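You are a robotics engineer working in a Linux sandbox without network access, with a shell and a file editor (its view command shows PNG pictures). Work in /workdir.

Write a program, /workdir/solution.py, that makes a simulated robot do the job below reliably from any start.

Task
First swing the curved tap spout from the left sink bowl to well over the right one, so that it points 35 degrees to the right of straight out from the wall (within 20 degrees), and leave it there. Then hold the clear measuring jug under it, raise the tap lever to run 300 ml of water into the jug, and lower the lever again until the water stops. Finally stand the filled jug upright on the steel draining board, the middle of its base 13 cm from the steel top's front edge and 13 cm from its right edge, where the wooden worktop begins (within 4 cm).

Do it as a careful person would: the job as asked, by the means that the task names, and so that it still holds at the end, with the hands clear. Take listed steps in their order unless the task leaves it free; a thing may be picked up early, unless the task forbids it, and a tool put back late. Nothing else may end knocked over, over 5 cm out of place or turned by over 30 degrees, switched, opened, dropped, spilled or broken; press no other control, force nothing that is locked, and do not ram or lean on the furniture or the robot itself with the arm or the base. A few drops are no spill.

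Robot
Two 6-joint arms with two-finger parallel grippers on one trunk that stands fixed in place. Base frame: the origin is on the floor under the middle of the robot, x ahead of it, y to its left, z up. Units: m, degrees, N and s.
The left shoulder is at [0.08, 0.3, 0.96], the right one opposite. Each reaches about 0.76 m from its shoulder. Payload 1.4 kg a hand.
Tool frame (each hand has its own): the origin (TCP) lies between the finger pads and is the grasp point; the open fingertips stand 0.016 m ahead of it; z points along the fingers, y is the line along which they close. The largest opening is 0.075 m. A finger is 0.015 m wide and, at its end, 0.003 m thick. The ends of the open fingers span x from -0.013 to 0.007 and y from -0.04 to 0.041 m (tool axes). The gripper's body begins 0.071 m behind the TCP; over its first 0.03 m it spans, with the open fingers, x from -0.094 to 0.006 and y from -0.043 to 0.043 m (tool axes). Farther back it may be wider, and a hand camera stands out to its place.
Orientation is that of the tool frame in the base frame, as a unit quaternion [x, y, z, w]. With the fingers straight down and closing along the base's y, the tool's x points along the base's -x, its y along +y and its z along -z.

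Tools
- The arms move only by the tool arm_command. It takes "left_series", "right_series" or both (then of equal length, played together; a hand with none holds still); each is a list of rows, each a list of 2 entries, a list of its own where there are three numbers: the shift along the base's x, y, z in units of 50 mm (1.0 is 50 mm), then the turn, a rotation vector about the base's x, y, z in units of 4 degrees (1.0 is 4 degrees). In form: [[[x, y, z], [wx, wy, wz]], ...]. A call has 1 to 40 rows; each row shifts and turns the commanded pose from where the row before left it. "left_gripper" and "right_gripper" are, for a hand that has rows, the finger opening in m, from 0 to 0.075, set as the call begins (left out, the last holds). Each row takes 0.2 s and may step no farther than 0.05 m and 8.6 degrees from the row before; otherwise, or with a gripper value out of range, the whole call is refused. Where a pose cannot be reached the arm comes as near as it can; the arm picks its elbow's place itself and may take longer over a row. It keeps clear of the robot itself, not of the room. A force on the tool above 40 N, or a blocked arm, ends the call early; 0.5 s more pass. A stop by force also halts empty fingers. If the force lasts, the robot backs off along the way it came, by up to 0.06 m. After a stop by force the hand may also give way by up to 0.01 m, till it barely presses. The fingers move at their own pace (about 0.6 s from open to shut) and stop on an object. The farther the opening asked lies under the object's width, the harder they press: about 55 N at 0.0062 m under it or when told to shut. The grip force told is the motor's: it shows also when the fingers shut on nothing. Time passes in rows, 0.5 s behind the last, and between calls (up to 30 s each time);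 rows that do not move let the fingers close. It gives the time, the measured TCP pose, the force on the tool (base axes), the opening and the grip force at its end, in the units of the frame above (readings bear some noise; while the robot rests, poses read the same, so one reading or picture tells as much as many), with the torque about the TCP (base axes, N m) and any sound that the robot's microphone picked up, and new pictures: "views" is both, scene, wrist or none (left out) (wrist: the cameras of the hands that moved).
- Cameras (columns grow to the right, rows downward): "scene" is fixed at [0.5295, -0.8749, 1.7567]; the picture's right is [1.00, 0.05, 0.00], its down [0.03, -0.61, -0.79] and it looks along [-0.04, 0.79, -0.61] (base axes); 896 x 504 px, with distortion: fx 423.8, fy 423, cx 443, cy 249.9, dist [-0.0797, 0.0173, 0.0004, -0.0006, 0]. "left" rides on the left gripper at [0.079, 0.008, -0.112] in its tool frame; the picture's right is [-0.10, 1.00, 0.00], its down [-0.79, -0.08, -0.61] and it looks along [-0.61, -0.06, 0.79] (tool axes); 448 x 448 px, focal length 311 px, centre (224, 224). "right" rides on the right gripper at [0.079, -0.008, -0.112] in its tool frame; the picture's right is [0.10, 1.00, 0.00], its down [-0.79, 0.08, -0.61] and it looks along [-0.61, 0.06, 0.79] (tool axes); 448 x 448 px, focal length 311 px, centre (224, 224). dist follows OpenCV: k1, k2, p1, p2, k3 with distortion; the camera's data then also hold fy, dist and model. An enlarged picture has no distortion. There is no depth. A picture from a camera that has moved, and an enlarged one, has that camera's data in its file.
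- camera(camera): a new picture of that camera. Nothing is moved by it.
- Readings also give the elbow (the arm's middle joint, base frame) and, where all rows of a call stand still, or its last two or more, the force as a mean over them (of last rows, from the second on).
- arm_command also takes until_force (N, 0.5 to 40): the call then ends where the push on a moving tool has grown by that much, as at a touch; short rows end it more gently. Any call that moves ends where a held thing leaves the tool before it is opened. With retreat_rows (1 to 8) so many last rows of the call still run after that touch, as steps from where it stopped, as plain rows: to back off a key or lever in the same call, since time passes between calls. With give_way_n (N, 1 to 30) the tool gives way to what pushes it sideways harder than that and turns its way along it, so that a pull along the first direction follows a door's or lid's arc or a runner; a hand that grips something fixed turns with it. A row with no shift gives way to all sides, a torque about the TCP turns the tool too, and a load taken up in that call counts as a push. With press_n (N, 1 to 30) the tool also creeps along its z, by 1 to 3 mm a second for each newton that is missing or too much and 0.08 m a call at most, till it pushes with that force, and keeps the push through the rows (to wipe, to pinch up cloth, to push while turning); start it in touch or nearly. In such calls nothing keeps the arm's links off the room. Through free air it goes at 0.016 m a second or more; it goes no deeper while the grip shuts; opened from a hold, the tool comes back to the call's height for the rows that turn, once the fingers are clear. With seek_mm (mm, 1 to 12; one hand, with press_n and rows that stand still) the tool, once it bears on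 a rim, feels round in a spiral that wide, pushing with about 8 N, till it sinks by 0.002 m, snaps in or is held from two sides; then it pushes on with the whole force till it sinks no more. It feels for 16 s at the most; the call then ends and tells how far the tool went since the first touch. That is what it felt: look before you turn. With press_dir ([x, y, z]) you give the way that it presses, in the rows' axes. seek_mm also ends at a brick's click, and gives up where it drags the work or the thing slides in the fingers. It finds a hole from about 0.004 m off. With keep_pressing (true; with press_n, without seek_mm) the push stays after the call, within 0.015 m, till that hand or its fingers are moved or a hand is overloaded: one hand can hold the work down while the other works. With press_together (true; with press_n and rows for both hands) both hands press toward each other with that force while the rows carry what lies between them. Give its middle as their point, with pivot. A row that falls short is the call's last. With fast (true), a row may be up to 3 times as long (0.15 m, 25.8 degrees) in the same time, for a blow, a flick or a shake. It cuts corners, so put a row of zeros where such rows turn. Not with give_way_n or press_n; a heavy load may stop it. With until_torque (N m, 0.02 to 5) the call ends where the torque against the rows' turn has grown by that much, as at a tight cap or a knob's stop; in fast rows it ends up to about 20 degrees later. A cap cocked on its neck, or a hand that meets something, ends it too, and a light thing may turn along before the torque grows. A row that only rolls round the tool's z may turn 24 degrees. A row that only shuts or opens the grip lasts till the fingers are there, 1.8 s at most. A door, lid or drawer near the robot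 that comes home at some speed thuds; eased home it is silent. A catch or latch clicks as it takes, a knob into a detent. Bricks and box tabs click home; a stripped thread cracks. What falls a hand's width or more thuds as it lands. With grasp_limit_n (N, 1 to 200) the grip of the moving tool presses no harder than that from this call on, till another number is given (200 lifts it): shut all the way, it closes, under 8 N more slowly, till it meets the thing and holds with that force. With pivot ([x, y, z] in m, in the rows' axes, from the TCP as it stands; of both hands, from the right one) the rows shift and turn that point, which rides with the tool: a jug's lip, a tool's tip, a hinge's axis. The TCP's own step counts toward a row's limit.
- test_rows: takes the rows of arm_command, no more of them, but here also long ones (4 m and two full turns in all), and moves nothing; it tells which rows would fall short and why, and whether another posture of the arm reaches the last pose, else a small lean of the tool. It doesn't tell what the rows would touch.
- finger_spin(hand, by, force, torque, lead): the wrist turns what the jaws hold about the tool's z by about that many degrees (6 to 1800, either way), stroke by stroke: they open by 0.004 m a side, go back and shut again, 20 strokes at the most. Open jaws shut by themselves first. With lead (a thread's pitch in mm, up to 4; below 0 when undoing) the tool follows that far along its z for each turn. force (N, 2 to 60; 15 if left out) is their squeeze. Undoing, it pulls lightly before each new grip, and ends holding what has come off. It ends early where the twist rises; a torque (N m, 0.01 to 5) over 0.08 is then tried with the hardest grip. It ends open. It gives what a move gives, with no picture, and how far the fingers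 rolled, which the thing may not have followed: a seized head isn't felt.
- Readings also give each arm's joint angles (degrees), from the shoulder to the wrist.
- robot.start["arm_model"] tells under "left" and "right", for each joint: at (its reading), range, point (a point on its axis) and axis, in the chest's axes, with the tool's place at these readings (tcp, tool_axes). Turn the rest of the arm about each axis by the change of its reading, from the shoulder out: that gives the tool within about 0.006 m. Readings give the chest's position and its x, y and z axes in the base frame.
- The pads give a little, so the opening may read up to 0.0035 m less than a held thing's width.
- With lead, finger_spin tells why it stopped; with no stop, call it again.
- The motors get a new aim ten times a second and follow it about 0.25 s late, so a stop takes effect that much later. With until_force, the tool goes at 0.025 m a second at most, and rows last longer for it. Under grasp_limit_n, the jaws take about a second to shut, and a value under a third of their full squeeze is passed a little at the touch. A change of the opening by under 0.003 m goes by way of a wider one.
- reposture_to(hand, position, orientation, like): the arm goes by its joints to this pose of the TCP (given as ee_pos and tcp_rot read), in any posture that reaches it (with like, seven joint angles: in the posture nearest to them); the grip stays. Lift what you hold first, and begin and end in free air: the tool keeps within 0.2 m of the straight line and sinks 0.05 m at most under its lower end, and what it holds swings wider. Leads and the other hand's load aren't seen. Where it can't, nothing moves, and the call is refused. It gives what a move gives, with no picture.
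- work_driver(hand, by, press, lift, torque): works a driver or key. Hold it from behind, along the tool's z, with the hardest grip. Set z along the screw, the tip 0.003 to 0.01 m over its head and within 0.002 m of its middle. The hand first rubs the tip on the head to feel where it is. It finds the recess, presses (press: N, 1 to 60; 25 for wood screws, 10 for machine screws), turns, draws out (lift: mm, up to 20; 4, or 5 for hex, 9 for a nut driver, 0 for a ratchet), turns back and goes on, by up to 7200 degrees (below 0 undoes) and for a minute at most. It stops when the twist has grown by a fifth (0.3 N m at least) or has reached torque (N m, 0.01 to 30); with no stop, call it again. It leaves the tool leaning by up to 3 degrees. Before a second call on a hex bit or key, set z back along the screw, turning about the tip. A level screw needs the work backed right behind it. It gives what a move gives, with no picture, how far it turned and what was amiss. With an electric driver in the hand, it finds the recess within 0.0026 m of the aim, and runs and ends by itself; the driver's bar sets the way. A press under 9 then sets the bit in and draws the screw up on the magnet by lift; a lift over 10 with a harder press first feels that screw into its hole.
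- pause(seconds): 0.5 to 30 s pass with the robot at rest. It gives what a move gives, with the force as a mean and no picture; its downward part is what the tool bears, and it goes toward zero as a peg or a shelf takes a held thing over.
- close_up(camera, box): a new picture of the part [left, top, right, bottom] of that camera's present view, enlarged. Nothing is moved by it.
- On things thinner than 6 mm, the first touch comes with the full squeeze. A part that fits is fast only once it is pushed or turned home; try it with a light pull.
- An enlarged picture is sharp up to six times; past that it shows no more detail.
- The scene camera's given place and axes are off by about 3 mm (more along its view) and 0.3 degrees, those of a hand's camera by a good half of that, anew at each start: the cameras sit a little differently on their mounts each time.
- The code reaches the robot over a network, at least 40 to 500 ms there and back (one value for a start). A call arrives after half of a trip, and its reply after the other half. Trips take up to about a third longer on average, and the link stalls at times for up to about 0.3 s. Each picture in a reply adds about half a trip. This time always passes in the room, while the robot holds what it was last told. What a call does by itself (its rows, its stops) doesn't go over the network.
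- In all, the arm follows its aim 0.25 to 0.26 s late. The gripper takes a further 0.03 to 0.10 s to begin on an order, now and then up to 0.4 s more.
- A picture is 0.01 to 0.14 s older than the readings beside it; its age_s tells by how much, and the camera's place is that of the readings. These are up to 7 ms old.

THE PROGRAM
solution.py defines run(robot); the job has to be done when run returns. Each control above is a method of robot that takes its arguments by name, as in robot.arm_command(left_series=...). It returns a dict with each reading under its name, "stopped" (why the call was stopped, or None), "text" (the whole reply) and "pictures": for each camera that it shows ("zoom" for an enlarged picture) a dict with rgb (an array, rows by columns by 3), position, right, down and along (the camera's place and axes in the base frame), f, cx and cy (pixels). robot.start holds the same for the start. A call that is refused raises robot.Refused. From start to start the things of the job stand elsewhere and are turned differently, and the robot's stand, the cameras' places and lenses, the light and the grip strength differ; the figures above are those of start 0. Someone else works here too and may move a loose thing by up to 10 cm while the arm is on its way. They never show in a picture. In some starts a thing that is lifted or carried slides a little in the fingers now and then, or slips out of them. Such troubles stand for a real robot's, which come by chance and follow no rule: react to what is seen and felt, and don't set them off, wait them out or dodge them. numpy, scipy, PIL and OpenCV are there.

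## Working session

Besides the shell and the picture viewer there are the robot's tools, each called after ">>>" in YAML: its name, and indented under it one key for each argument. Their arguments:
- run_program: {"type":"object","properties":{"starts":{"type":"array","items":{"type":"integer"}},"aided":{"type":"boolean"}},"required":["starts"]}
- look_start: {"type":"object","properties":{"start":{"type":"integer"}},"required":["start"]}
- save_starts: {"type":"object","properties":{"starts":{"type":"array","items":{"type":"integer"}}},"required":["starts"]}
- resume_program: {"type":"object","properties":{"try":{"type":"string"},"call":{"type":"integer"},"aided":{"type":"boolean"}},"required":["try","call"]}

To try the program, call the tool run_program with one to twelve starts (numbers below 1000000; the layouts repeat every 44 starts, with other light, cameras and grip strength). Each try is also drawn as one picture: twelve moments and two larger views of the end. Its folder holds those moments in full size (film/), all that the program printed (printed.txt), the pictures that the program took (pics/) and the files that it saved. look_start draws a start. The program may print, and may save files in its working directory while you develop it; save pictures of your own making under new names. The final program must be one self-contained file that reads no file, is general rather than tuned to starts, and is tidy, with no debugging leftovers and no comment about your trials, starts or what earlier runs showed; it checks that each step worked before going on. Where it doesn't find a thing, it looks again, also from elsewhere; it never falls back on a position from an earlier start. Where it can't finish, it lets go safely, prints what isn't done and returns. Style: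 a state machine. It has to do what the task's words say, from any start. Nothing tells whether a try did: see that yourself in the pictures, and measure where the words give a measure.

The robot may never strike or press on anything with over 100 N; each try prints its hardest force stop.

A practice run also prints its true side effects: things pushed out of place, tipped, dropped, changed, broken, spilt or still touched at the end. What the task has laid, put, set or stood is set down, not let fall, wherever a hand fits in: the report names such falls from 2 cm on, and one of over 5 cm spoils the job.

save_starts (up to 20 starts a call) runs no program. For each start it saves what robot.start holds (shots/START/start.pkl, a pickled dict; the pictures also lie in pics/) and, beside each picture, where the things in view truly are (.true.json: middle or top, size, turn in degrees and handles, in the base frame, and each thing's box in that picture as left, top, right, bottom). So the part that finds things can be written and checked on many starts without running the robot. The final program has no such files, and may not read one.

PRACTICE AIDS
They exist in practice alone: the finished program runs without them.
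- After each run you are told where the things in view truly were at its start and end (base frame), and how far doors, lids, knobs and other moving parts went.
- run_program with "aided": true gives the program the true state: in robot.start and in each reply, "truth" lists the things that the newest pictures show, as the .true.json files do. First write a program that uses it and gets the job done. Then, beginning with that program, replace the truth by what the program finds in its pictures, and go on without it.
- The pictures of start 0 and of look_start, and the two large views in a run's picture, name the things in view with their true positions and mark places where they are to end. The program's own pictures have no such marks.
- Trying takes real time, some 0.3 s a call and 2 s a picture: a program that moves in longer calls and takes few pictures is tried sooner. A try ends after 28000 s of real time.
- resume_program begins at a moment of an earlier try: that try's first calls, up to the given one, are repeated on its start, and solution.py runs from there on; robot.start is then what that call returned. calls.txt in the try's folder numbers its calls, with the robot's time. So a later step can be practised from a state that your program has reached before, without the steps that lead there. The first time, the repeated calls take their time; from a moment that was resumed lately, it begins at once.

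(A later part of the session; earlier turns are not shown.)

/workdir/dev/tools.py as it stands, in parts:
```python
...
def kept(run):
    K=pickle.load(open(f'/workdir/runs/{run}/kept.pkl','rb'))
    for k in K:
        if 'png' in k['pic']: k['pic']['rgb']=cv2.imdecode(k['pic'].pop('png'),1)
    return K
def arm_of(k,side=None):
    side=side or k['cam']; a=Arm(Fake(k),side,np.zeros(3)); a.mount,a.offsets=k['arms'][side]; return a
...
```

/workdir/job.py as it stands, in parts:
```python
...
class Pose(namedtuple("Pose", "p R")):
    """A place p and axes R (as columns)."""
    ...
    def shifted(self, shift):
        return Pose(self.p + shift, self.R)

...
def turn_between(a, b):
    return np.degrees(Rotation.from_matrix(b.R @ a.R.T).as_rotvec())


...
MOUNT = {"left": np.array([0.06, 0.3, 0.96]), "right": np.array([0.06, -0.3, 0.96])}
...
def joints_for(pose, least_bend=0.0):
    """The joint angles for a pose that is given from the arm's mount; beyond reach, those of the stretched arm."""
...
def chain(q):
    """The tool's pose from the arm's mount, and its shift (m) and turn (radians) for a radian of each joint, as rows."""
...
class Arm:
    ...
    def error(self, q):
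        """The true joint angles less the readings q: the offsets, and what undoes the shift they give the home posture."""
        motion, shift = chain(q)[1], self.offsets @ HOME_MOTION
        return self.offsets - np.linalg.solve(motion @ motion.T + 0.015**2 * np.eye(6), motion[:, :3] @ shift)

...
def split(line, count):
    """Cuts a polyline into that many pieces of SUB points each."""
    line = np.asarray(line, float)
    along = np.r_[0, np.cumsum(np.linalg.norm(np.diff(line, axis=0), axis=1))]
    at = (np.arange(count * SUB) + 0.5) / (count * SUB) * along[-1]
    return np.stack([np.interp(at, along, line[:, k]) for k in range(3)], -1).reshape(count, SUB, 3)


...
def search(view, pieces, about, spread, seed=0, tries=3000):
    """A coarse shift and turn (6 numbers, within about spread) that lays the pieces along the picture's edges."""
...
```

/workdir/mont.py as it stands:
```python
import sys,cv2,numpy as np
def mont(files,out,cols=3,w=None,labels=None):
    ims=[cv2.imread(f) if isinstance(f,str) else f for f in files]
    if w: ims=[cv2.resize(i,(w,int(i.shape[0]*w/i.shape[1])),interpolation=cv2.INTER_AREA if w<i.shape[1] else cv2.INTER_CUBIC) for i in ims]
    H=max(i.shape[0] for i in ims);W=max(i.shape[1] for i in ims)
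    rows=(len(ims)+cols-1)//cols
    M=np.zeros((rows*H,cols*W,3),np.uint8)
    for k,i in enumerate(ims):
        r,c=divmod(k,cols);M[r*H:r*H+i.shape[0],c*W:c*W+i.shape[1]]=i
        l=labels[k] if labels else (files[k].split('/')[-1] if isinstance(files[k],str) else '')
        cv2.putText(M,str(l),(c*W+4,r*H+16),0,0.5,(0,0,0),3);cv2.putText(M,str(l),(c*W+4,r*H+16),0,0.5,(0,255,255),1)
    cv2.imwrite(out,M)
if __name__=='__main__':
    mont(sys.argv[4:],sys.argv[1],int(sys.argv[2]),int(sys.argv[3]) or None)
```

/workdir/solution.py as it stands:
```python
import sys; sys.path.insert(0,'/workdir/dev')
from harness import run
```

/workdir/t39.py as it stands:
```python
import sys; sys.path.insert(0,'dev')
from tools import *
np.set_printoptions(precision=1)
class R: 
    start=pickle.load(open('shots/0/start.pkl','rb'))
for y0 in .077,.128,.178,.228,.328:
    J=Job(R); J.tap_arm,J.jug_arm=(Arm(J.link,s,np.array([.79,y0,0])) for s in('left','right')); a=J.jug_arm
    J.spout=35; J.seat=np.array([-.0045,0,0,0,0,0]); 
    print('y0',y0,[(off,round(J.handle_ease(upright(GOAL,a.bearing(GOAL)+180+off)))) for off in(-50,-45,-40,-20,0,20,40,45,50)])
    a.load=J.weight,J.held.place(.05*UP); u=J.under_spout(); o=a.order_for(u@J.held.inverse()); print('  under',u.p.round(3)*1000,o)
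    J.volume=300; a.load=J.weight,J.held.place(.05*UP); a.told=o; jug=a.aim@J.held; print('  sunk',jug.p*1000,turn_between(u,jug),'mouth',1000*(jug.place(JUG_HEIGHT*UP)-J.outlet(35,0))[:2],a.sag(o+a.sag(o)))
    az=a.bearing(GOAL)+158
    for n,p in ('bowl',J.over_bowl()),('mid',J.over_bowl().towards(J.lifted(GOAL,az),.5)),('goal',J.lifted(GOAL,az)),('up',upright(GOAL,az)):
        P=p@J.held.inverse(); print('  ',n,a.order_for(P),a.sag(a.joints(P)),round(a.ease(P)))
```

```bash
cd /workdir && grep -E "^#(86|87|88|97|98|104|105) " runs/031_start27/log.txt | cut -c1-420; echo; grep -E "stand_jug" runs/031_start23/log.txt | cut -c1-200;  grep -E "leave_spout|stand_jug" runs/028_start5/log.txt | cut -c1-200; head -c 1500 runs/031_start27/calls.txt; grep -n "^87\b\|^ *87 " runs/031_start27/calls.txt | cut -c1-1500
```

```text
#86 t=237.7 stand_jug/swing r at=[-0.259 -0.208  1.031] err=[ -5  -6 -67] dq=[3.3 1.8 5.1 0. ] F=[5.3, 4.5, -3.5] gap=0.0186  
#87 t=239.8 stand_jug/carry/glide r at=[-0.274 -0.221  0.994] err=[ -19  -19 -107] dq=[ 4.6  2.5 11.5  0.1] F=[-0.3, -0.6, -2.2] gap=0.0186 stopped in row 2 (right hand): the arm was blocked; the commanded pose is now the measured one {'stopped in row 2 (right hand)': 'the arm was blocked; the commanded pose is now the measured one'}
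#88 t=242.3 stand_jug/swing r at=[-0.278 -0.224  0.978] err=[ -23  -21 -123] dq=[ 5.1  3.9 11.8  0. ] F=[0.7, -0.1, -2.2] gap=0.0186 stopped in row 6 (right hand): the arm was blocked; the commanded pose is now the measured one {'stopped in row 6 (right hand)': 'the arm was blocked; the commanded pose is now the measured one'}
#97 t=262.0 stand_jug/carry/glide r at=[-0.264 -0.212  1.012] err=[ -9 -10 -88] dq=[3.4 4.  5.8 0. ] F=[6.6, 5.8, -2.7] gap=0.0186  
#98 t=263.7 stand_jug/carry/settle r at=[-0.278 -0.224  1.002] err=[ -19  -20 -126] dq=[ 4.5  5.1 11.5 -0. ] F=[0.0, -0.2, -2.4] gap=0.0186 stopped in row 3 (right hand): the arm was blocked; the commanded pose is now the measured one {'stopped in row 3 (right hand)': 'the arm was blocked; the commanded pose is now the measured one'}
#104 t=278.1 stand_jug/carry/glide r at=[-0.263 -0.212  1.014] err=[ -9 -10 -85] dq=[ 3.4  3.6  5.9 -0. ] F=[7.4, 5.6, -2.1] gap=0.0186  
#105 t=279.4 stand_jug/carry/settle r at=[-0.264 -0.212  1.033] err=[ -7  -9 -91] dq=[ 3.3  4.6  5.7 -0.1] F=[6.9, 5.0, -3.9] gap=0.0186  

#104 t=337.3 stand_jug/swing r at=[-0.257 -0.21   1.027] err=[ -8 -10 -64] dq=[3.4 1.2 5.5 0.2] F=[13.9, 10.6, -0.9] gap=0.0186  
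#105 t=338.9 stand_jug/carry/glide r at=[-0.258 -0.21   1.028] err=[ -8 -10 -64] dq=[3.4 1.3 5.5 0.2] F=[7.4, 5.4, -2.3] gap=0.0186  
#106 stand_jug/see_held_jug/look/view camera TRUE jug [-0.207 -0.167] yaw -138.0 tilt 13 foot 0.908 spout 34.7 lever -0.0 mixer knob -0.6
#107 t=349.3 stand_jug/carry/glide r at=[-0.404 -0.535  1.038] err=[-13   1 -30] dq=[1.8 0.7 5.  2. ] F=[3.5, 3.5, -2.4] gap=0.0186  
#108 stand_jug/see_held_jug/look/view camera TRUE jug [-0.338 -0.544] yaw 171.0 tilt 12 foot 0.929 spout 34.7 lever -0.0 mixer knob -0.6
#109 t=354.1 stand_jug/carry/glide r at=[-0.407 -0.537  1.021] err=[-17  -2 -33] dq=[1.8 0.7 6.1 1.9] F=[2.6, 3.5, -2.5] gap=0.0186  
#110 t=361.6 stand_jug/glide r at=[-0.424 -0.535  0.979] err=[1 0 2] dq=[ 0.1 -0.7  0.8 -0.1] F=[2.4, 0.1, 1.5] gap=0.0186  
#66 t=203.0 leave_spout/swing l at=[-0.406  0.277  1.16 ] err=[ 1  0 -4] dq=[ 0.1  0.8 -0.5  0.2] F=[-1.1, 0.7, -5.5] gap=0.0502  
#67 t=206.3 leave_spout/swing r at=[-0.288 -0.165  1.038] err=[-10  -7 -49] dq=[2.3 1.4 5.3 0.2] F=[5.3, 2.1, -2.2] gap=0.0187  
#68 t=208.0 leave_spout/carry/glide r at=[-0.289 -0.166  1.038] err=[-10  -7 -51] dq=[2.4 1.4 5.7 0.3] F=[3.3, 0.6, -4.1] gap=0.0187  
#69 stand_jug/see_held_jug/look/view camera TRUE jug [-0.227 -0.136] yaw -154.0 tilt 11 foot 0.927 spout 34.2 lever -0.0 mixer knob -1.9
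#70 t=217.2 stand_jug/carry/glide r at=[-0.393 -0.507  1.038] err=[-14   8 -37] dq=[1.1 1.8 5.4 2.1] F=[-2.2, 1.5, -6.9] gap=0.0187  
#71 stand_jug/see_held_jug/look/view camera TRUE jug [-0.345 -0.552] yaw 135.0 tilt 15 foot 0.919 spout 34.2 lever -0.0 mixer knob -1.9
#72 t=224.2 stand_jug/carry/glide r at=[-0.402 -0.497  1.006] err=[ -9   3 -37] dq=[1.7 0.7 6.9 1.7] F=[-0.3, -1.4, -3.6] gap=0.0187  
#73 t=228.9 stand_jug/glide r at=[-0.406 -0.496  0.984] err=[-2  0  0] dq=[-0.3 -0.2  1.2  0.2] F=[-3.2, -0.2, 0.8] gap=0.0187  
1 0.1 s camera
2 5.8 s arm_command
3 5.9 s camera
4 19.1 s arm_command
5 19.2 s camera
6 32.9 s arm_command
7 33.0 s camera
8 37.6 s arm_command
9 37.7 s camera
10 41.4 s arm_command
11 43.3 s arm_command
12 51.1 s arm_command
13 52.9 s arm_command
14 55.8 s arm_command
15 58.1 s arm_command
16 58.2 s camera
17 64.5 s arm_command
18 64.6 s close_up
19 70.5 s arm_command
20 70.6 s camera
21 71.7 s close_up
22 81.7 s arm_command
23 81.8 s camera
24 82.8 s close_up
25 87.3 s arm_command
26 89.7 s arm_command
27 91.5 s arm_command
28 93.8 s arm_command
29 101.2 s arm_command
30 103.9 s arm_command
31 105.5 s arm_command
32 109.0 s arm_command
33 111.3 s arm_command
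34 111.4 s camera
35 112.6 s close_up
36 117.5 s arm_command
37 117.6 s camera
38 118.8 s close_up
39 124.1 s arm_command
40 124.4 s camera
41 126.0 s close_up
42 131.0 s arm_command
43 131.1 s camera
44 132.5 s close_up
45 140.9 s arm_command
46 142.0 s arm_command
47 143.6 s arm_command
48 143.7 s camera
49 149.1 s arm_command
50 149.2 s camera
51 157.2 s arm_command
52 157.4 s camera
53 165.7 s arm_command
54 166.8 s arm_command
55 166.9 s camera
56 170.9 s arm_command
57 173.3 s arm_command
58 173.4 s camera
59 176.8 s arm_command
60 176.9 s camera
61 182.4 s arm_command
62 182.5 s camera
63 184.1 s arm_command
64 185.5 s arm_command
65 187.1 s arm_command
66 189.0 s arm_command
67 191.1 s pause
68 191.2 s camera
69 192.4 s close_up
70 199.5 s arm_command
71 201.6 s pause
72 201.7 s camera
73 203.3 s close_up
74 2087:87 239.8 s arm_command
```

```bash
cd /workdir && cat > t48.py <<'EOF'
import re,glob,numpy as np
rows=[]
for f in sorted(glob.glob('runs/0[23]*/log.txt')):
    clean=True; prev=None
    for l in open(f):
        m=re.match(r'#(\d+) t=([\d.]+) (\S+) (\w) at=\[([^]]*)\] err=\[([^]]*)\] dq=\[([^]]*)\] F=(\[[^]]*\])',l)
        if not m: continue
        e=np.array(m[6].split(),float); dq=np.array(m[7].split(),float)
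        st='stopped' in l
        if m[4]=='r':
            if st and clean: print('FIRST STOP',f[5:-8],m[1],m[3],re.search(r'row \d+',l)[0],'prev',prev,'after',e,dq)
            if st: clean=False
            if clean: rows.append((np.linalg.norm(e),*dq,dq[:3].sum(),f[5:-8],m[1],m[3],m[8]))
            prev=(m[3],e,dq)
for k,n in enumerate(['err','j2','j3','j4','j5','sum']):
    print(n)
    for r in sorted(rows,key=lambda r:-abs(r[k]))[:6]: print('   ',np.round(r[:6],1),r[6:])
EOF
python3 t48.py
```

```text
FIRST STOP 030_start12 93 leave_spout/swing row 16 prev ('hold_under_spout/carry/settle', array([ -4.,  -2., -17.]), array([0.2, 0.9, 2. , 0. ])) after [ -26.  -26. -145.] [ 7.   4.3 13.2  0.3]
FIRST STOP 031_start12 101 stand_jug/swing row 12 prev ('hold_under_spout/carry/glide', array([ -4.,  -3., -31.]), array([0.9, 1.1, 2.7, 0.2])) after [ -17.  -19. -110.] [ 4.4  3.1 11.3  0.3]
FIRST STOP 031_start27 87 stand_jug/carry/glide row 2 prev ('stand_jug/swing', array([ -5.,  -6., -67.]), array([3.3, 1.8, 5.1, 0. ])) after [ -19.  -19. -107.] [ 4.6  2.5 11.5  0.1]
err
    [83.2  2.2  5.5  3.9 -0.  11.6] ('028_start15', '80', 'hold_under_spout/carry/settle', '[1.2, 1.5, -7.7]')
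    [68.2  5.  -2.2  7.6 -0.1 10.4] ('028_start15', '79', 'hold_under_spout/carry/glide', '[5.3, 5.2, -4.3]')
    [67.5  3.3  1.8  5.1  0.  10.2] ('031_start27', '86', 'stand_jug/swing', '[5.3, 4.5, -3.5]')
    [65.3  3.4  1.2  5.5  0.2 10.1] ('031_start23', '104', 'stand_jug/swing', '[13.9, 10.6, -0.9]')
    [65.3  3.4  1.3  5.5  0.2 10.2] ('031_start23', '105', 'stand_jug/carry/glide', '[7.4, 5.4, -2.3]')
    [65.   3.4  1.1  5.6  0.1 10.1] ('028_start15', '91', 'leave_spout/swing', '[4.4, 3.6, -4.3]')
j2
    [68.2  5.  -2.2  7.6 -0.1 10.4] ('028_start15', '79', 'hold_under_spout/carry/glide', '[5.3, 5.2, -4.3]')
    [63.3  4.1 -1.9  8.3 -0.1 10.5] ('028_start15', '86', 'hold_under_spout/carry/settle', '[7.2, 6.8, -2.9]')
    [65.   3.6  0.7  5.9 -0.  10.2] ('028_start15', '92', 'leave_spout/carry/glide', '[4.3, 3.2, -4.1]')
    [63.4  3.4 -0.1  6.8 -0.  10.1] ('028_start15', '81', 'hold_under_spout/carry/settle', '[7.6, 5.9, -1.7]')
    [65.   3.4  1.1  5.6  0.1 10.1] ('028_start15', '91', 'leave_spout/swing', '[4.4, 3.6, -4.3]')
    [65.3  3.4  1.2  5.5  0.2 10.1] ('031_start23', '104', 'stand_jug/swing', '[13.9, 10.6, -0.9]')
j3
    [83.2  2.2  5.5  3.9 -0.  11.6] ('028_start15', '80', 'hold_under_spout/carry/settle', '[1.2, 1.5, -7.7]')
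    [57.1  1.1  2.8  5.8  0.   9.7] ('028_start15', '84', 'hold_under_spout/carry/glide', '[-2.0, -1.0, -4.0]')
    [60.7  1.7  2.7  5.5 -0.1  9.9] ('028_start15', '85', 'hold_under_spout/carry/settle', '[-3.5, -3.4, -4.6]')
    [68.2  5.  -2.2  7.6 -0.1 10.4] ('028_start15', '79', 'hold_under_spout/carry/glide', '[5.3, 5.2, -4.3]')
    [61.1  1.7  2.2  6.5 -0.  10.4] ('028_start15', '82', 'hold_under_spout/carry/settle', '[-12.2, -10.2, -7.0]')
    [ 4.1 -0.6  2.1 -1.2 -0.4  0.3] ('029_start14', '14', 'probe/inspect_jug/swing', '[-0.8, 1.7, -2.4]')
j4
    [63.3  4.1 -1.9  8.3 -0.1 10.5] ('028_start15', '86', 'hold_under_spout/carry/settle', '[7.2, 6.8, -2.9]')
    [62.6  2.7  0.9  8.1 -0.2 11.7] ('030_start14', '71', 'leave_spout/carry/glide', '[5.1, 1.5, -2.8]')
    [62.4  2.9  0.7  7.9 -0.2 11.5] ('030_start14', '70', 'leave_spout/swing', '[8.9, 3.8, -2.9]')
    [64.5  3.3 -0.3  7.8 -0.1 10.8] ('028_start15', '88', 'hold_under_spout/carry/glide', '[-9.0, -7.5, -5.4]')
    [36.9  1.3  0.5  7.8  1.3  9.6] ('030_start14', '75', 'stand_jug/carry/glide', '[1.6, -0.9, -2.3]')
    [68.2  5.  -2.2  7.6 -0.1 10.4] ('028_start15', '79', 'hold_under_spout/carry/glide', '[5.3, 5.2, -4.3]')
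j5
    [38.7  1.4  0.9  6.4  2.9  8.7] ('028_start16', '95', 'stand_jug/carry/glide', '[2.1, -0.8, -1.9]')
    [40.   1.2  1.3  6.2  2.6  8.7] ('028_start6', '69', 'stand_jug/carry/glide', '[2.8, -0.9, -1.7]')
    [37.2  1.5  1.3  5.   2.5  7.8] ('028_start16', '93', 'stand_jug/carry/glide', '[5.4, 1.2, -2.1]')
    [36.8  1.7  0.5  6.6  2.5  8.8] ('028_start9', '94', 'stand_jug/carry/glide', '[3.4, -0.5, -2.2]')
    [38.7  1.3  1.   6.9  2.5  9.2] ('030_start13', '85', 'stand_jug/carry/glide', '[2.7, -1.0, -3.5]')
    [39.   1.8  1.1  5.8  2.5  8.7] ('030_start18', '74', 'stand_jug/carry/glide', '[3.3, -0.7, -1.9]')
sum
    [62.6  2.7  0.9  8.1 -0.2 11.7] ('030_start14', '71', 'leave_spout/carry/glide', '[5.1, 1.5, -2.8]')
    [83.2  2.2  5.5  3.9 -0.  11.6] ('028_start15', '80', 'hold_under_spout/carry/settle', '[1.2, 1.5, -7.7]')
    [62.4  2.9  0.7  7.9 -0.2 11.5] ('030_start14', '70', 'leave_spout/swing', '[8.9, 3.8, -2.9]')
    [62.1  2.6  1.4  7.2 -0.  11.2] ('030_start20', '66', 'leave_spout/carry/glide', '[3.6, 2.2, -2.8]')
    [60.7  2.8  0.8  7.5  0.  11.1] ('030_start20', '65', 'leave_spout/swing', '[5.1, 2.7, -3.1]')
    [64.5  3.3 -0.3  7.8 -0.1 10.8] ('028_start15', '88', 'hold_under_spout/carry/glide', '[-9.0, -7.5, -5.4]')
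```

```bash
cd /workdir && for r in runs/02[2-7]*; do n=$(grep -n "stopped in" $r/log.txt | head -1 | cut -d: -f1); [ -n "$n" ] && { echo == $r; head -$n $r/log.txt | grep " r at=" | tail -3 | cut -c1-210; }; done; python3 t39.py | tail -8; grep " r at=" runs/027_start5/log.txt | cut -c1-190 | head -40
```

```text
== runs/023_start16
#80 t=228.2 fill/carry/settle r at=[-0.188 -0.129  0.968] err=[-11  -5 -63] rot=[-4.9  8.9  0.1] F=[6.6, 4.4, -3.4] gap=0.0183  
#85 t=240.6 fill/carry/glide r at=[-0.197 -0.133  0.955] err=[-17  -8 -69] rot=[-5.2  9.7  0.4] F=[-1.3, -1.0, -6.9] gap=0.0183  
#86 t=242.6 fill/carry/settle r at=[-0.206 -0.139  0.93 ] err=[ -33  -16 -119] rot=[-10.1  18.8   0.4] F=[-0.1, -0.7, -2.0] gap=0.0183 stopped in row 3 (right hand): the arm was blocked; the commanded pose is n
== runs/023_start5
#56 t=146.6 fill/carry/settle r at=[-0.189 -0.123  0.974] err=[ -9  -6 -60] rot=[-4.9  9.1  0.1] F=[1.5, 1.6, -3.8] gap=0.0186  
#61 t=157.5 fill/carry/glide r at=[-0.198 -0.127  0.96 ] err=[-15  -8 -66] rot=[-4.9 10.   0.1] F=[-3.0, -2.5, -6.7] gap=0.0187  
#62 t=159.4 fill/carry/settle r at=[-0.21  -0.133  0.929] err=[ -33  -16 -119] rot=[-9.6 19.6  0.2] F=[0.1, 0.5, -2.7] gap=0.0187 stopped in row 3 (right hand): the arm was blocked; the commanded pose is now th
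   up [ 19.8 -29.6 147.9  -7.  -42.8  20.5] [ 0.   1.1  1.5  5.7  2.  -0. ] 21
y0 0.328 [(-50, 4), (-45, 6), (-40, 10), (-20, 21), (0, 16), (20, 21), (40, 10), (45, 6), (50, 4)]
  under [-133. -101.  895.] [41.4 66.2 27.9 11.3 -0.   0. ]
  sunk [-149.4 -115.6  845.3] [-4.4  5.   0. ] mouth [-18.4 -22.3] [ 0.   2.6  1.7  7.   0.  -0. ]
   bowl [41.7 40.4 49.5 21.9  0.  -0. ] [ 0.   2.3  1.7  6.6 -0.  -0. ] 24
   mid [ 38.4   3.1 102.7   9.1 -19.9  12.5] [ 0.   1.7  1.6  6.2  1.1 -0. ] 65
   goal [ 27.8 -22.4 123.8  19.  -33.   22.5] [ 0.   1.2  1.5  5.4  1.9 -0. ] 39
   up [ 34.1 -27.5 146.9  -8.5 -42.   19.9] [ 0.   1.1  1.5  5.8  1.9 -0. ] 22grep: runs/024_start5/log.txt: No such file or directory
grep: runs/025_start5/log.txt: No such file or directory
grep: runs/026_start5/log.txt: No such file or directory
grep: runs/027_start5/log.txt: No such file or directory
grep: runs/027_start5/log.txt: No such file or directory
```

```bash
cd /workdir && for r in runs/02[4-7]*; do echo == $r; ls $r; cut -c1-220 $r/printed.txt | head -60; done; ls dev
```

```text
== runs/024_start5
calls.txt
film
film.png
printed.txt
solution.py
told [ 26.8  26.6  95.5 -12.3  -3.1  -3.2] read [26.7 30.9 95.5 -5.5 -2.9 -3.2] [26.7, 30.9, 0.0, 95.5, -5.5, 92.9, -3.2]
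0 dq [-0.   4.2  0.2  7.1  0.   0. ] err [-15.5  -8.1 -67.1] [26.7, 30.8, 0.0, 95.5, -6.1, 92.9, -3.2] None []
1 dq [-0.2  4.3  0.1  7.6  0.2 -0.1] err [-15.6  -9.2 -69.8] [26.6, 30.9, 0.0, 95.5, -6.6, 92.9, -3.3] None []
2 dq [-0.2  4.5  0.1 10.9  0.5 -0.1] err [-23.5 -12.3 -83.2] [26.6, 31.1, 0.0, 95.5, -4.4, 92.7, -3.2] stopped in row 1 (right hand): the arm was blocked; the commanded pose is now the measured one []
== runs/025_start5
calls.txt
film
film.png
printed.txt
solution.py
told [ 26.8  26.6  95.5 -12.3  -3.1  -3.2] read [26.7 30.9 95.5 -5.5 -2.9 -3.2]
0 [0, 0, 1, -1, 0, 0] 10 dt 2.7 dq [-0.1  1.1 -3.5  7.7  0.1  0.1] err [ -2.2  -2.1 -12.2] [ 26.7  27.7 102.  -14.6  -3.   -3.1] None []
1 [0, 0, -1, 1, 0, 0] 10 dt 2.8 dq [-0.3  4.   0.3  6.4  0.3  0. ] err [-14.2  -8.9 -63.3] [26.5 30.5 95.7 -5.9 -2.8 -3.2] None []
2 [0, 0, 0.3, -0.3, 0, 0] 10 dt 2.7 dq [-0.2  3.9 -1.9  8.5  0.3 -0. ] err [-11.3  -7.2 -53.3] [26.6 30.5 96.6 -6.8 -2.8 -3.2] None []
3 [0, 0, -1, 1, 0, 0] 3 dt 1.4 dq [-0.2  3.9  0.5  6.4  0.2  0. ] err [-15.2  -8.9 -64.1] [26.6 30.5 96.  -5.9 -2.9 -3.2] None []
4 [0, 0, 0, -1, 0, 0] 6 dt 1.9 dq [-0.3  4.1  0.   8.4  0.2 -0.1] err [-13.7  -9.5 -71.6] [26.5 30.7 95.5 -9.9 -3.  -3.3] None []
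== runs/026_start5
calls.txt
film
film.png
printed.txt
solution.py
2/row dt 1.5 e0 [4.3 0.1 6.8] e1 [4.2 0.1 8.2] 
back dt 1.6 e0 [4.2 0.1 8.2] e1 [4.3 0.  6.2] 
j1 then 3/row dt 2.4 e0 [4.3 0.  6.2] e1 [ 4.6 -0.  14.9] stopped in row 6 
   before [30.8 95.5 -6. ] at reply [31.2 95.4 -6.4] after pause [31.1 95.7 -6.7]
== runs/027_start5
calls.txt
film
film.png
printed.txt
solution.py
step2 dt 0.9 e0 [4.3 0.1 6.8] e1 [4.2 0.  7.2] 
step1 dt 1.0 e0 [4.2 0.  7.2] e1 [ 4.3 -0.2  8.1] 
step1 dt 1.4 e0 [ 4.3 -0.2  8.1] e1 [ 4.5  0.1 11.6] stopped in row 1 
   before [30.9 95.3 -7.1] at reply [31.1 95.6 -4.7] after pause [31.1 95.6 -4.7]
    0 5 [31.1 95.6 -4.7] 
    0 5 [31.1 95.6 -4.7] 
    -1 6 [31.2 95.5 -5. ] 
    1 6 [31.  95.6 -4.8] 
    1 4 [30.9 95.9 -3.5] 
__pycache__
aided1.py
devlib.py
exp1.py
exp_block.py
harness.py
held.pkl
held_013_start4.pkl
held_013_start6.pkl
jugm.py
k12.pkl
k14.pkl
k19.pkl
k23.pkl
k26.pkl
k28.pkl
k33.pkl
kin.py
kit.pkl
plan.txt
probe_jug.py
standing.pkl
tapm.py
tools.py
v22.pkl
v26.pkl
vis.py
w25.pkl
wrapper.py
zooms.pkl
```

```bash
cd /workdir && cat > t49.py <<'EOF'
import sys; sys.path.insert(0,'dev')
from tools import *
np.set_printoptions(precision=1)
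for run,q in [('031_start27',[41.7,43,51,27]),('031_start12',[41.7,43,51,27]),('031_start23',[41.7,43,51,27]),('028_start15',[41.7,43,51,27]),('028_start15',[41,66,30,11]),('028_start5',[26.7,30.9,95.5,-5.5]),('028_start16',[26.7,30.9,95.5,-5.5]),('030_start14',[24,10,110,0]),('030_start20',[24,10,110,0])]:
    K=[k for k in pickle.load(open(f'runs/{run}/kept.pkl','rb')) if k['tag'].startswith('fill')]
    a=arm_of(K[-1],'right'); print(run,a.offsets,'err',a.error(np.r_[q,0,0]),'fill q',a.read_joints, K[-1]['read']['right_joint angles'])
EOF
python3 t49.py; cat dev/exp_block.py
```

```text
031_start27 [ 0.9  0.1 -0.   3.2 -1.6  0.9] err [-0.1  3.4 -5.2  5.1 -0.7  0.4] fill q [41.5 61.6 41.8  7.4  0.2 -0.2] [41.5, 61.7, 0.0, 41.6, 7.5, 89.9, -0.2]
031_start12 [ 0.2 -0.2  0.2  5.3 -0.1 -4.1] err [-1.3  6.1 -9.7  8.9  1.2 -4.9] fill q [42.5 58.1 45.3  3.6 -1.2  4.5] [42.5, 58.2, 0.0, 45.2, 3.6, 91.2, 4.4]
031_start23 [-0.1 -0.4  0.  -2.9  0.9 -5.3] err [ 0.9 -2.8  4.  -4.4  0.1 -4.8] fill q [40.3 68.2 31.2 17.   0.   5.4] [40.3, 68.3, 0.0, 30.9, 17.2, 90.0, 5.4]
028_start15 [-0.1  0.  -0.2 -3.6 -1.2 -1.5] err [ 1.5 -2.7  3.9 -5.  -2.5 -0.7] fill q [40.2 69.5 30.5 14.3  1.9  0.9] [40.2, 69.6, 0.0, 30.2, 14.4, 88.1, 0.9]
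028_start15 [-0.1  0.  -0.2 -3.6 -1.2 -1.5] err [ 1.3 -5.1  9.3 -7.9 -2.5 -1.1] fill q [40.2 69.5 30.5 14.3  1.9  0.9] [40.2, 69.6, 0.0, 30.2, 14.4, 88.1, 0.9]
028_start5 [-0.2 -0.   0.1  2.8  1.7  3.7] err [-1.7  1.7 -2.2  3.4  3.   3. ] fill q [26.5 28.7 87.7 -1.5 -3.  -3.7] [26.5, 28.8, 0.0, 87.6, -1.4, 92.9, -3.7]
028_start16 [ 0.7 -0.2  0.   2.2 -2.9 -1.5] err [ 0.9  2.4 -3.4  3.2 -3.1 -1.4] fill q [27.5 32.9 82.8 -2.5  3.5  1.1] [27.5, 32.9, 0.0, 82.7, -2.4, 86.4, 1.1]
030_start14 [ 0.1 -0.1  0.2  0.1 -0.5  3.4] err [-0.2 -0.   0.1  0.2 -0.2  3.3] fill q [28.3 37.3 76.4  4.4  0.8 -4.5] [28.3, 37.3, 0.0, 76.2, 4.6, 89.3, -4.5]
030_start20 [-0.3  0.   0.1 -2.6 -0.1  0.9] err [ 0.5 -2.   2.  -2.4 -0.8  1.3] fill q [27.9 39.6 72.2  9.   2.6 -1.5] [27.9, 39.6, 0.0, 72.1, 9.2, 87.4, -1.4]
import sys; sys.path.insert(0,'/workdir')
from job import *
np.set_printoptions(suppress=True,linewidth=200,precision=1)
exec(open('/workdir/dev/plan.txt').read())
def run(robot):
    r=robot.start
    def P(r): return Pose(np.array(r['right_ee_pos']),Rotation.from_quat(r['right_tcp_rot']).as_matrix()).shifted(-MOUNT['right'])
    p=P(r); aim=Pose(p.p-np.array([-15,-8,-66])/1000,rotation([4.9,-10,-0.1])@p.R)
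    base=told=joints_for(aim)
    def go(qs):
        ps=[chain(q)[0] for q in qs]
        return robot.arm_command(right_series=[[((b.p-a.p)/0.05).tolist(),(turn_between(a,b)/4).tolist()] for a,b in zip(ps,ps[1:])])
    for name,rows in PLAN:
        qs=told+np.cumsum([[0]*6]+[[a,b,c,d,0,0] for a,b,c,d in rows],0); t=r['t']; before=joints_for(P(r))
        r=go(qs); told=qs[-1]
        print(name,'dt',round(r['t']-t,1),'e0',(before-qs[0])[1:4],'e1',(joints_for(P(r))-told)[1:4],(r['stopped'] or '')[:17])
        if r['stopped']:
            a=joints_for(P(r)); r=robot.pause(seconds=2); b=joints_for(P(r)); print('   before',before[1:4],'at reply',a[1:4],'after pause',b[1:4])
            for d,n in (0,5),(0,5),(-1,6),(1,6),(1,4):
                q=joints_for(P(r)); r=go([q+[0,0,0,d*k,0,0] for k in range(n+1)]); print('   ',d,n,joints_for(P(r))[1:4],(r['stopped'] or '')[:17])
            break
```

```bash
cd /workdir && cat > dev/exp_block2.py <<'EOF'
import sys; sys.path.insert(0,'/workdir')
from job import *
np.set_printoptions(suppress=True,linewidth=200,precision=1)
exec(open('/workdir/dev/plan.txt').read())
def run(robot):
    r=robot.start
    def P(r): return Pose(np.array(r['right_ee_pos']),Rotation.from_quat(r['right_tcp_rot']).as_matrix()).shifted(-MOUNT['right'])
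    told=joints_for(P(r))-np.array(DQ)
    def go(qs):
        ps=[chain(q)[0] for q in qs]
        return robot.arm_command(right_series=[[((b.p-a.p)/0.05).tolist(),(turn_between(a,b)/4).tolist()] for a,b in zip(ps,ps[1:])])
    print('start',joints_for(P(r)))
    for rows in PLAN:
        qs=told+np.cumsum([[0]*6]+[[0,b,c,d,0,0] for b,c,d in rows],0); t=r['t']
        r=go(qs); told=qs[-1]
        print(rows[0],'dt',round(r['t']-t,1),'q',joints_for(P(r))[1:4],'dq',(joints_for(P(r))-told)[1:4],'err',round(1000*np.linalg.norm(P(r).p-chain(told)[0].p)),(r['stopped'] or '')[:17])
        if r['stopped']: break
EOF
cat > dev/plan.txt <<'EOF'
DQ=[0,3.3,1.8,5.1,0,0]
Z=[(0,0,0)]*2
PLAN=[[(1.5,0,0)],Z,Z]+[[(0,0,-.7),(0,0,0)]]*5+[[(0,0,1)]*3]+[[(-.3,0,0),(0,0,0)]]*7
EOF
cp dev/exp_block2.py solution.py
```

```text
(no output)
```

>>> resume_program:
  try: "031_start27"
  call: 86

```text
start 27: the program ran to its end; ended at 244 s after 7 calls; force stops 0; side effects: jug is still touched; picture: runs/032_start27/film.png
truly, at the start (base frame, m): tap spout middle [0.753, 0.364, 1.173], turned to -45.0 degrees (shut 35.0, open -45.0); measuring jug middle [0.48, -0.192, 0.969], turned 77.0 degrees; steel draining board top [0.515, -0.17, 0.897], turned -90.0 degrees; power button middle [0.331, -0.363, 0.79], slid to -0.0 (shut 0.0, open 0.002); tumbler middle [0.52, -0.61, 0.946], turned -90.0 degrees
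truly, at the end (base frame, m): tap spout middle [0.747, 0.299, 1.173], turned to 33.5 degrees (shut 35.0, open -45.0); measuring jug middle [0.561, 0.145, 0.963], turned -138.0 degrees; steel draining board top [0.515, -0.17, 0.897], turned -90.0 degrees; sponge cloth middle [0.797, -0.071, 0.899]; dish soap bottle middle [0.863, 0.264, 0.987], turned -43.0 degrees; scouring sponge middle [0.857, -0.047, 0.924]; bottle cap middle [0.863, 0.264, 1.07], turned -43.0 degrees; tap lever middle [0.791, 0.387, 1.007], turned to -0.0 degrees (shut 0.0, open 32.0); tap mixer knob middle [0.79, 0.393, 0.96], turned to -0.7 degrees (shut 0.0, open 60.0); dish soap bottle middle [0.895, 0.324, 0.984], turned -52.0 degrees; bottle cap middle [0.895, 0.324, 1.064], turned -52.0 degrees
truly, parts that move: tap spout turns from 35 (shut) to -45 (open) degrees: -45 at the start, -45 to 33.5 on the way, 33.5 at the end; power button slides from 0 (shut) to 2 (open) mm: -0 at the start, -0 to -0 on the way, -0 at the end; tap lever turns from 0 (shut) to 32 (open) degrees: 0 at the start, 0 to 19.3 on the way, -0 at the end; tap mixer knob turns from 0 (shut) to 60 (open) degrees: 0 at the start, -0.7 to 0 on the way, -0.7 at the end
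start [41.6 43.4 48.6 27.9  1.2 -0.3]
(1.5, 0, 0) dt 0.9 q [43.5 49.2 27.5] dq [1.8 2.4 4.7] err 56 
(0, 0, 0) dt 1.0 q [43.5 49.1 27.7] dq [1.9 2.3 4.9] err 56 
(0, 0, 0) dt 1.0 q [43.5 49.1 27.7] dq [1.9 2.3 4.9] err 56 
(0, 0, -0.7) dt 1.0 q [43.6 49.  27.3] dq [2.  2.2 5.2] err 57 
(0, 0, -0.7) dt 0.9 q [43.4 49.1 26.5] dq [1.8 2.3 5.1] err 56 
(0, 0, -0.7) dt 1.0 q [43.6 48.4 26.8] dq [2.  1.6 6.1] err 57 
(0, 0, -0.7) dt 1.5 q [44.7 49.4 31.7] dq [ 3.1  2.6 11.7] err 98 stopped in row 2
```

```bash
cd /workdir && python3 - <<'EOF'
s=open('dev/exp_block2.py').read()
s=s.replace("r=go(qs); told=qs[-1]","r=go(qs) if len(rows) else robot.pause(seconds=.5); told=qs[-1]").replace("print(rows[0],","print(rows[:1],len(rows),").replace("(r['stopped'] or '')[:17])","r['right_wrist_force'],r['right_wrist_torque'],(r['stopped'] or '')[:17])")
s=s.replace("if r['stopped']: break","if r['stopped']: print(r['text'][:1500]); break")
open('dev/exp_block2.py','w').write(s)
EOF
cat > dev/plan.txt <<'EOF'
DQ=[0,3.3,1.8,5.1,0,0]
Z=[(0,0,0)]*2
PLAN=[[]]*12+[Z]*4+[[(0,0,-.3),(0,0,0)]]*12
EOF
cp dev/exp_block2.py solution.py
```

```text
(no output)
```

>>> resume_program:
  try: "031_start27"
  call: 86

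```text
start 27: the program ran to its end; ended at 251 s after 13 calls; force stops 0; side effects: jug is still touched; jug does not stay where it was left; picture: runs/033_start27/film.png
truly, at the start (base frame, m): tap spout middle [0.753, 0.364, 1.173], turned to -45.0 degrees (shut 35.0, open -45.0); measuring jug middle [0.48, -0.192, 0.969], turned 77.0 degrees; steel draining board top [0.515, -0.17, 0.897], turned -90.0 degrees; power button middle [0.331, -0.363, 0.79], slid to -0.0 (shut 0.0, open 0.002); tumbler middle [0.52, -0.61, 0.946], turned -90.0 degrees
truly, at the end (base frame, m): tap spout middle [0.747, 0.299, 1.173], turned to 33.5 degrees (shut 35.0, open -45.0); measuring jug middle [0.556, 0.141, 0.961], turned -139.0 degrees; steel draining board top [0.515, -0.17, 0.897], turned -90.0 degrees; sponge cloth middle [0.797, -0.071, 0.899]; scouring sponge middle [0.857, -0.047, 0.924]; dish soap bottle middle [0.863, 0.264, 0.987], turned -43.0 degrees; bottle cap middle [0.863, 0.264, 1.07], turned -43.0 degrees; tap lever middle [0.791, 0.387, 1.007], turned to -0.0 degrees (shut 0.0, open 32.0); tap mixer knob middle [0.79, 0.393, 0.96], turned to -0.7 degrees (shut 0.0, open 60.0); dish soap bottle middle [0.895, 0.324, 0.984], turned -52.0 degrees; bottle cap middle [0.895, 0.324, 1.064], turned -52.0 degrees
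truly, parts that move: tap spout turns from 35 (shut) to -45 (open) degrees: -45 at the start, -45 to 33.5 on the way, 33.5 at the end; power button slides from 0 (shut) to 2 (open) mm: -0 at the start, -0 to -0 on the way, -0 at the end; tap lever turns from 0 (shut) to 32 (open) degrees: -0 at the start, -0 to -0 on the way, -0 at the end; tap mixer knob turns from 0 (shut) to 60 (open) degrees: -0.7 at the start, -0.7 to -0.7 on the way, -0.7 at the end
start [41.6 43.4 48.6 27.9  1.2 -0.3]
[] 0 dt 1.1 q [43.5 48.6 27.9] dq [3.3 1.8 5.1] err 68 [-0.5, 0.0, -6.4] [-0.09, 0.16, -0.03] 
[] 0 dt 1.1 q [43.5 48.5 28. ] dq [3.3 1.7 5.2] err 68 [-0.4, 0.1, -7.1] [-0.08, 0.14, -0.03] 
[] 0 dt 1.1 q [43.5 48.4 28. ] dq [3.4 1.6 5.2] err 67 [1.1, -0.6, -7.1] [-0.11, 0.11, -0.03] 
[] 0 dt 1.1 q [43.5 48.4 28. ] dq [3.3 1.6 5.2] err 67 [-0.2, -0.5, -6.0] [-0.1, 0.14, 0.0] 
[] 0 dt 1.1 q [43.6 48.2 28.1] dq [3.4 1.4 5.3] err 67 [0.5, 0.5, -6.5] [-0.11, 0.11, -0.01] 
[] 0 dt 1.1 q [43.6 48.2 28.2] dq [3.5 1.3 5.4] err 67 [0.2, 0.4, -6.9] [-0.12, 0.12, -0.04] 
[] 0 dt 1.1 q [43.4 48.5 27.9] dq [3.3 1.7 5.1] err 67 [0.3, -0.2, -6.7] [-0.13, 0.12, -0.04] 
[] 0 dt 1.1 q [43.5 48.4 27.9] dq [3.3 1.6 5.1] err 67 [0.6, 0.4, -6.5] [-0.12, 0.13, 0.01] 
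[] 0 dt 1.1 q [43.3 48.7 27.8] dq [3.2 1.9 5. ] err 67 [-0.2, 0.1, -6.1] [-0.13, 0.09, -0.03] 
[] 0 dt 1.1 q [43.3 48.6 27.9] dq [3.2 1.8 5.1] err 67 [0.0, 0.0, -5.9] [-0.11, 0.14, -0.01] 
[] 0 dt 1.1 q [43.3 48.6 27.9] dq [3.2 1.7 5.1] err 66 [0.5, 0.5, -5.5] [-0.12, 0.11, -0.04] 
[] 0 dt 1.1 q [43.3 48.5 27.9] dq [3.2 1.7 5.1] err 66 [0.4, -0.3, -6.0] [-0.13, 0.13, 0.01] 
[(0, 0, 0)] 2 dt 1.4 q [44.6 49.4 33.6] dq [ 4.4  2.6 10.8] err 105 [0.2, 0.0, -1.7] [-0.09, 0.09, 0.04] stopped in row 2 
t: 250.9
left_ee_pos: [0.386, 0.3566, 1.1608]
left_tcp_rot: [-0.057, 0.883, 0.04, 0.465]
left_wrist_force: [0.3, 0.0, -0.6]
left_mean force: [0.82, -0.31, -1.16]
left_wrist_torque: [-0.01, 0.01, 0.0]
left_finger_gap: 0.0507
left_finger_force: 0.1
left_joint angles: [-10.2, -18.4, 0.0, 93.1, 49.6, 88.7, -2.1]
left_elbow: [-0.0008, 0.2897, 1.2116]
right_ee_pos: [0.5197, 0.1127, 1.0099]
right_tcp_rot: [-0.325, 0.836, 0.166, 0.41]
right_wrist_force: [0.2, 0.0, -1.7]
right_mean force: [0.71, 0.26, -5.86]
right_wrist_torque: [-0.09, 0.09, 0.04]
right_finger_gap: 0.0189
right_finger_force: 59.2
right_joint angles: [41.6, 44.6, 0.0, 49.2, 33.6, 88.7, -0.3]
right_elbow: [0.2152, -0.1644, 1.1467]
right joints allow a turn about the tool's z of: [120.0, -120.0]
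chest position: [0.0001, 0.0001, 0.96]
chest axes: [[1.0, 0.0, -0.0001], [0.0, 1.0, 0.0], [0.0001, 0.0, 1.0]]
stops so far: 1
stopped in row 2 (right hand): the arm was blocked; the commanded pose is now the measured one
```

```bash
cd /workdir && python3 - <<'EOF'
s=open('dev/exp_block2.py').read()
s=s.replace("[[0,b,c,d,0,0] for b,c,d in rows]","[[a,b,c,d,0,0] for a,b,c,d in rows]").replace("print(r['text'][:1500]); ","").replace("r['right_wrist_force'],r['right_wrist_torque'],(r['stopped'] or '')[:17]","(r['stopped'] or '')[:17]")
open('dev/exp_block2.py','w').write(s)
EOF
cat > dev/plan.txt <<'EOF'
DQ=[0,3.3,1.8,5.1,0,0]
PLAN=[[(-1.5,0,0,0)]*4,[(1.5,0,0,0)]*4,[(-1,0,0,0)]*6,[(1,0,0,0)]*6,[(-.6,0,0,0)]*10,[(.6,0,0,0)]*10,[(-.3,0,0,0)]*20,[(0,0,0,0)],[(0,0,0,0)]*2]
EOF
cp dev/exp_block2.py solution.py
```

```text
(no output)
```

>>> resume_program:
  try: "031_start27"
  call: 86

```text
start 27: the program ran to its end; ended at 248 s after 6 calls; force stops 0; side effects: jug is still touched; jug does not stay where it was left; picture: runs/034_start27/film.png
truly, at the start (base frame, m): tap spout middle [0.753, 0.364, 1.173], turned to -45.0 degrees (shut 35.0, open -45.0); measuring jug middle [0.48, -0.192, 0.969], turned 77.0 degrees; steel draining board top [0.515, -0.17, 0.897], turned -90.0 degrees; power button middle [0.331, -0.363, 0.79], slid to -0.0 (shut 0.0, open 0.002); tumbler middle [0.52, -0.61, 0.946], turned -90.0 degrees
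truly, at the end (base frame, m): tap spout middle [0.747, 0.299, 1.173], turned to 33.5 degrees (shut 35.0, open -45.0); measuring jug middle [0.556, 0.138, 0.963], turned -139.0 degrees; steel draining board top [0.515, -0.17, 0.897], turned -90.0 degrees; sponge cloth middle [0.797, -0.071, 0.899]; scouring sponge middle [0.857, -0.047, 0.924]; dish soap bottle middle [0.863, 0.264, 0.987], turned -43.0 degrees; bottle cap middle [0.863, 0.264, 1.07], turned -43.0 degrees; tap lever middle [0.791, 0.387, 1.007], turned to -0.0 degrees (shut 0.0, open 32.0); tap mixer knob middle [0.79, 0.393, 0.96], turned to -0.7 degrees (shut 0.0, open 60.0); dish soap bottle middle [0.895, 0.324, 0.984], turned -52.0 degrees; bottle cap middle [0.895, 0.324, 1.064], turned -52.0 degrees
truly, parts that move: tap spout turns from 35 (shut) to -45 (open) degrees: -45 at the start, -45 to 33.5 on the way, 33.5 at the end; power button slides from 0 (shut) to 2 (open) mm: -0 at the start, -0 to -0 on the way, -0 at the end; tap lever turns from 0 (shut) to 32 (open) degrees: -0 at the start, -0 to -0 on the way, -0 at the end; tap mixer knob turns from 0 (shut) to 60 (open) degrees: -0.7 at the start, -0.7 to -0.7 on the way, -0.7 at the end
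start [41.6 43.4 48.6 27.9  1.2 -0.3]
[(-1.5, 0, 0, 0)] 4 dt 1.4 q [43.2 48.8 28.1] dq [3.  2.  5.3] err 68 
[(1.5, 0, 0, 0)] 4 dt 1.4 q [43.1 48.7 27.9] dq [2.9 1.9 5.1] err 64 
[(-1, 0, 0, 0)] 6 dt 1.7 q [42.7 50.  26.9] dq [2.6 3.2 4.1] err 68 
[(1, 0, 0, 0)] 6 dt 1.9 q [43.1 48.8 28.2] dq [2.9 2.  5.4] err 67 
[(-0.6, 0, 0, 0)] 10 dt 2.6 q [42.4 49.4 27.5] dq [2.3 2.6 4.7] err 62 
[(0.6, 0, 0, 0)] 10 dt 3.1 q [43.9 50.2 33.3] dq [ 3.8  3.4 10.4] err 104 stopped in row 10
```

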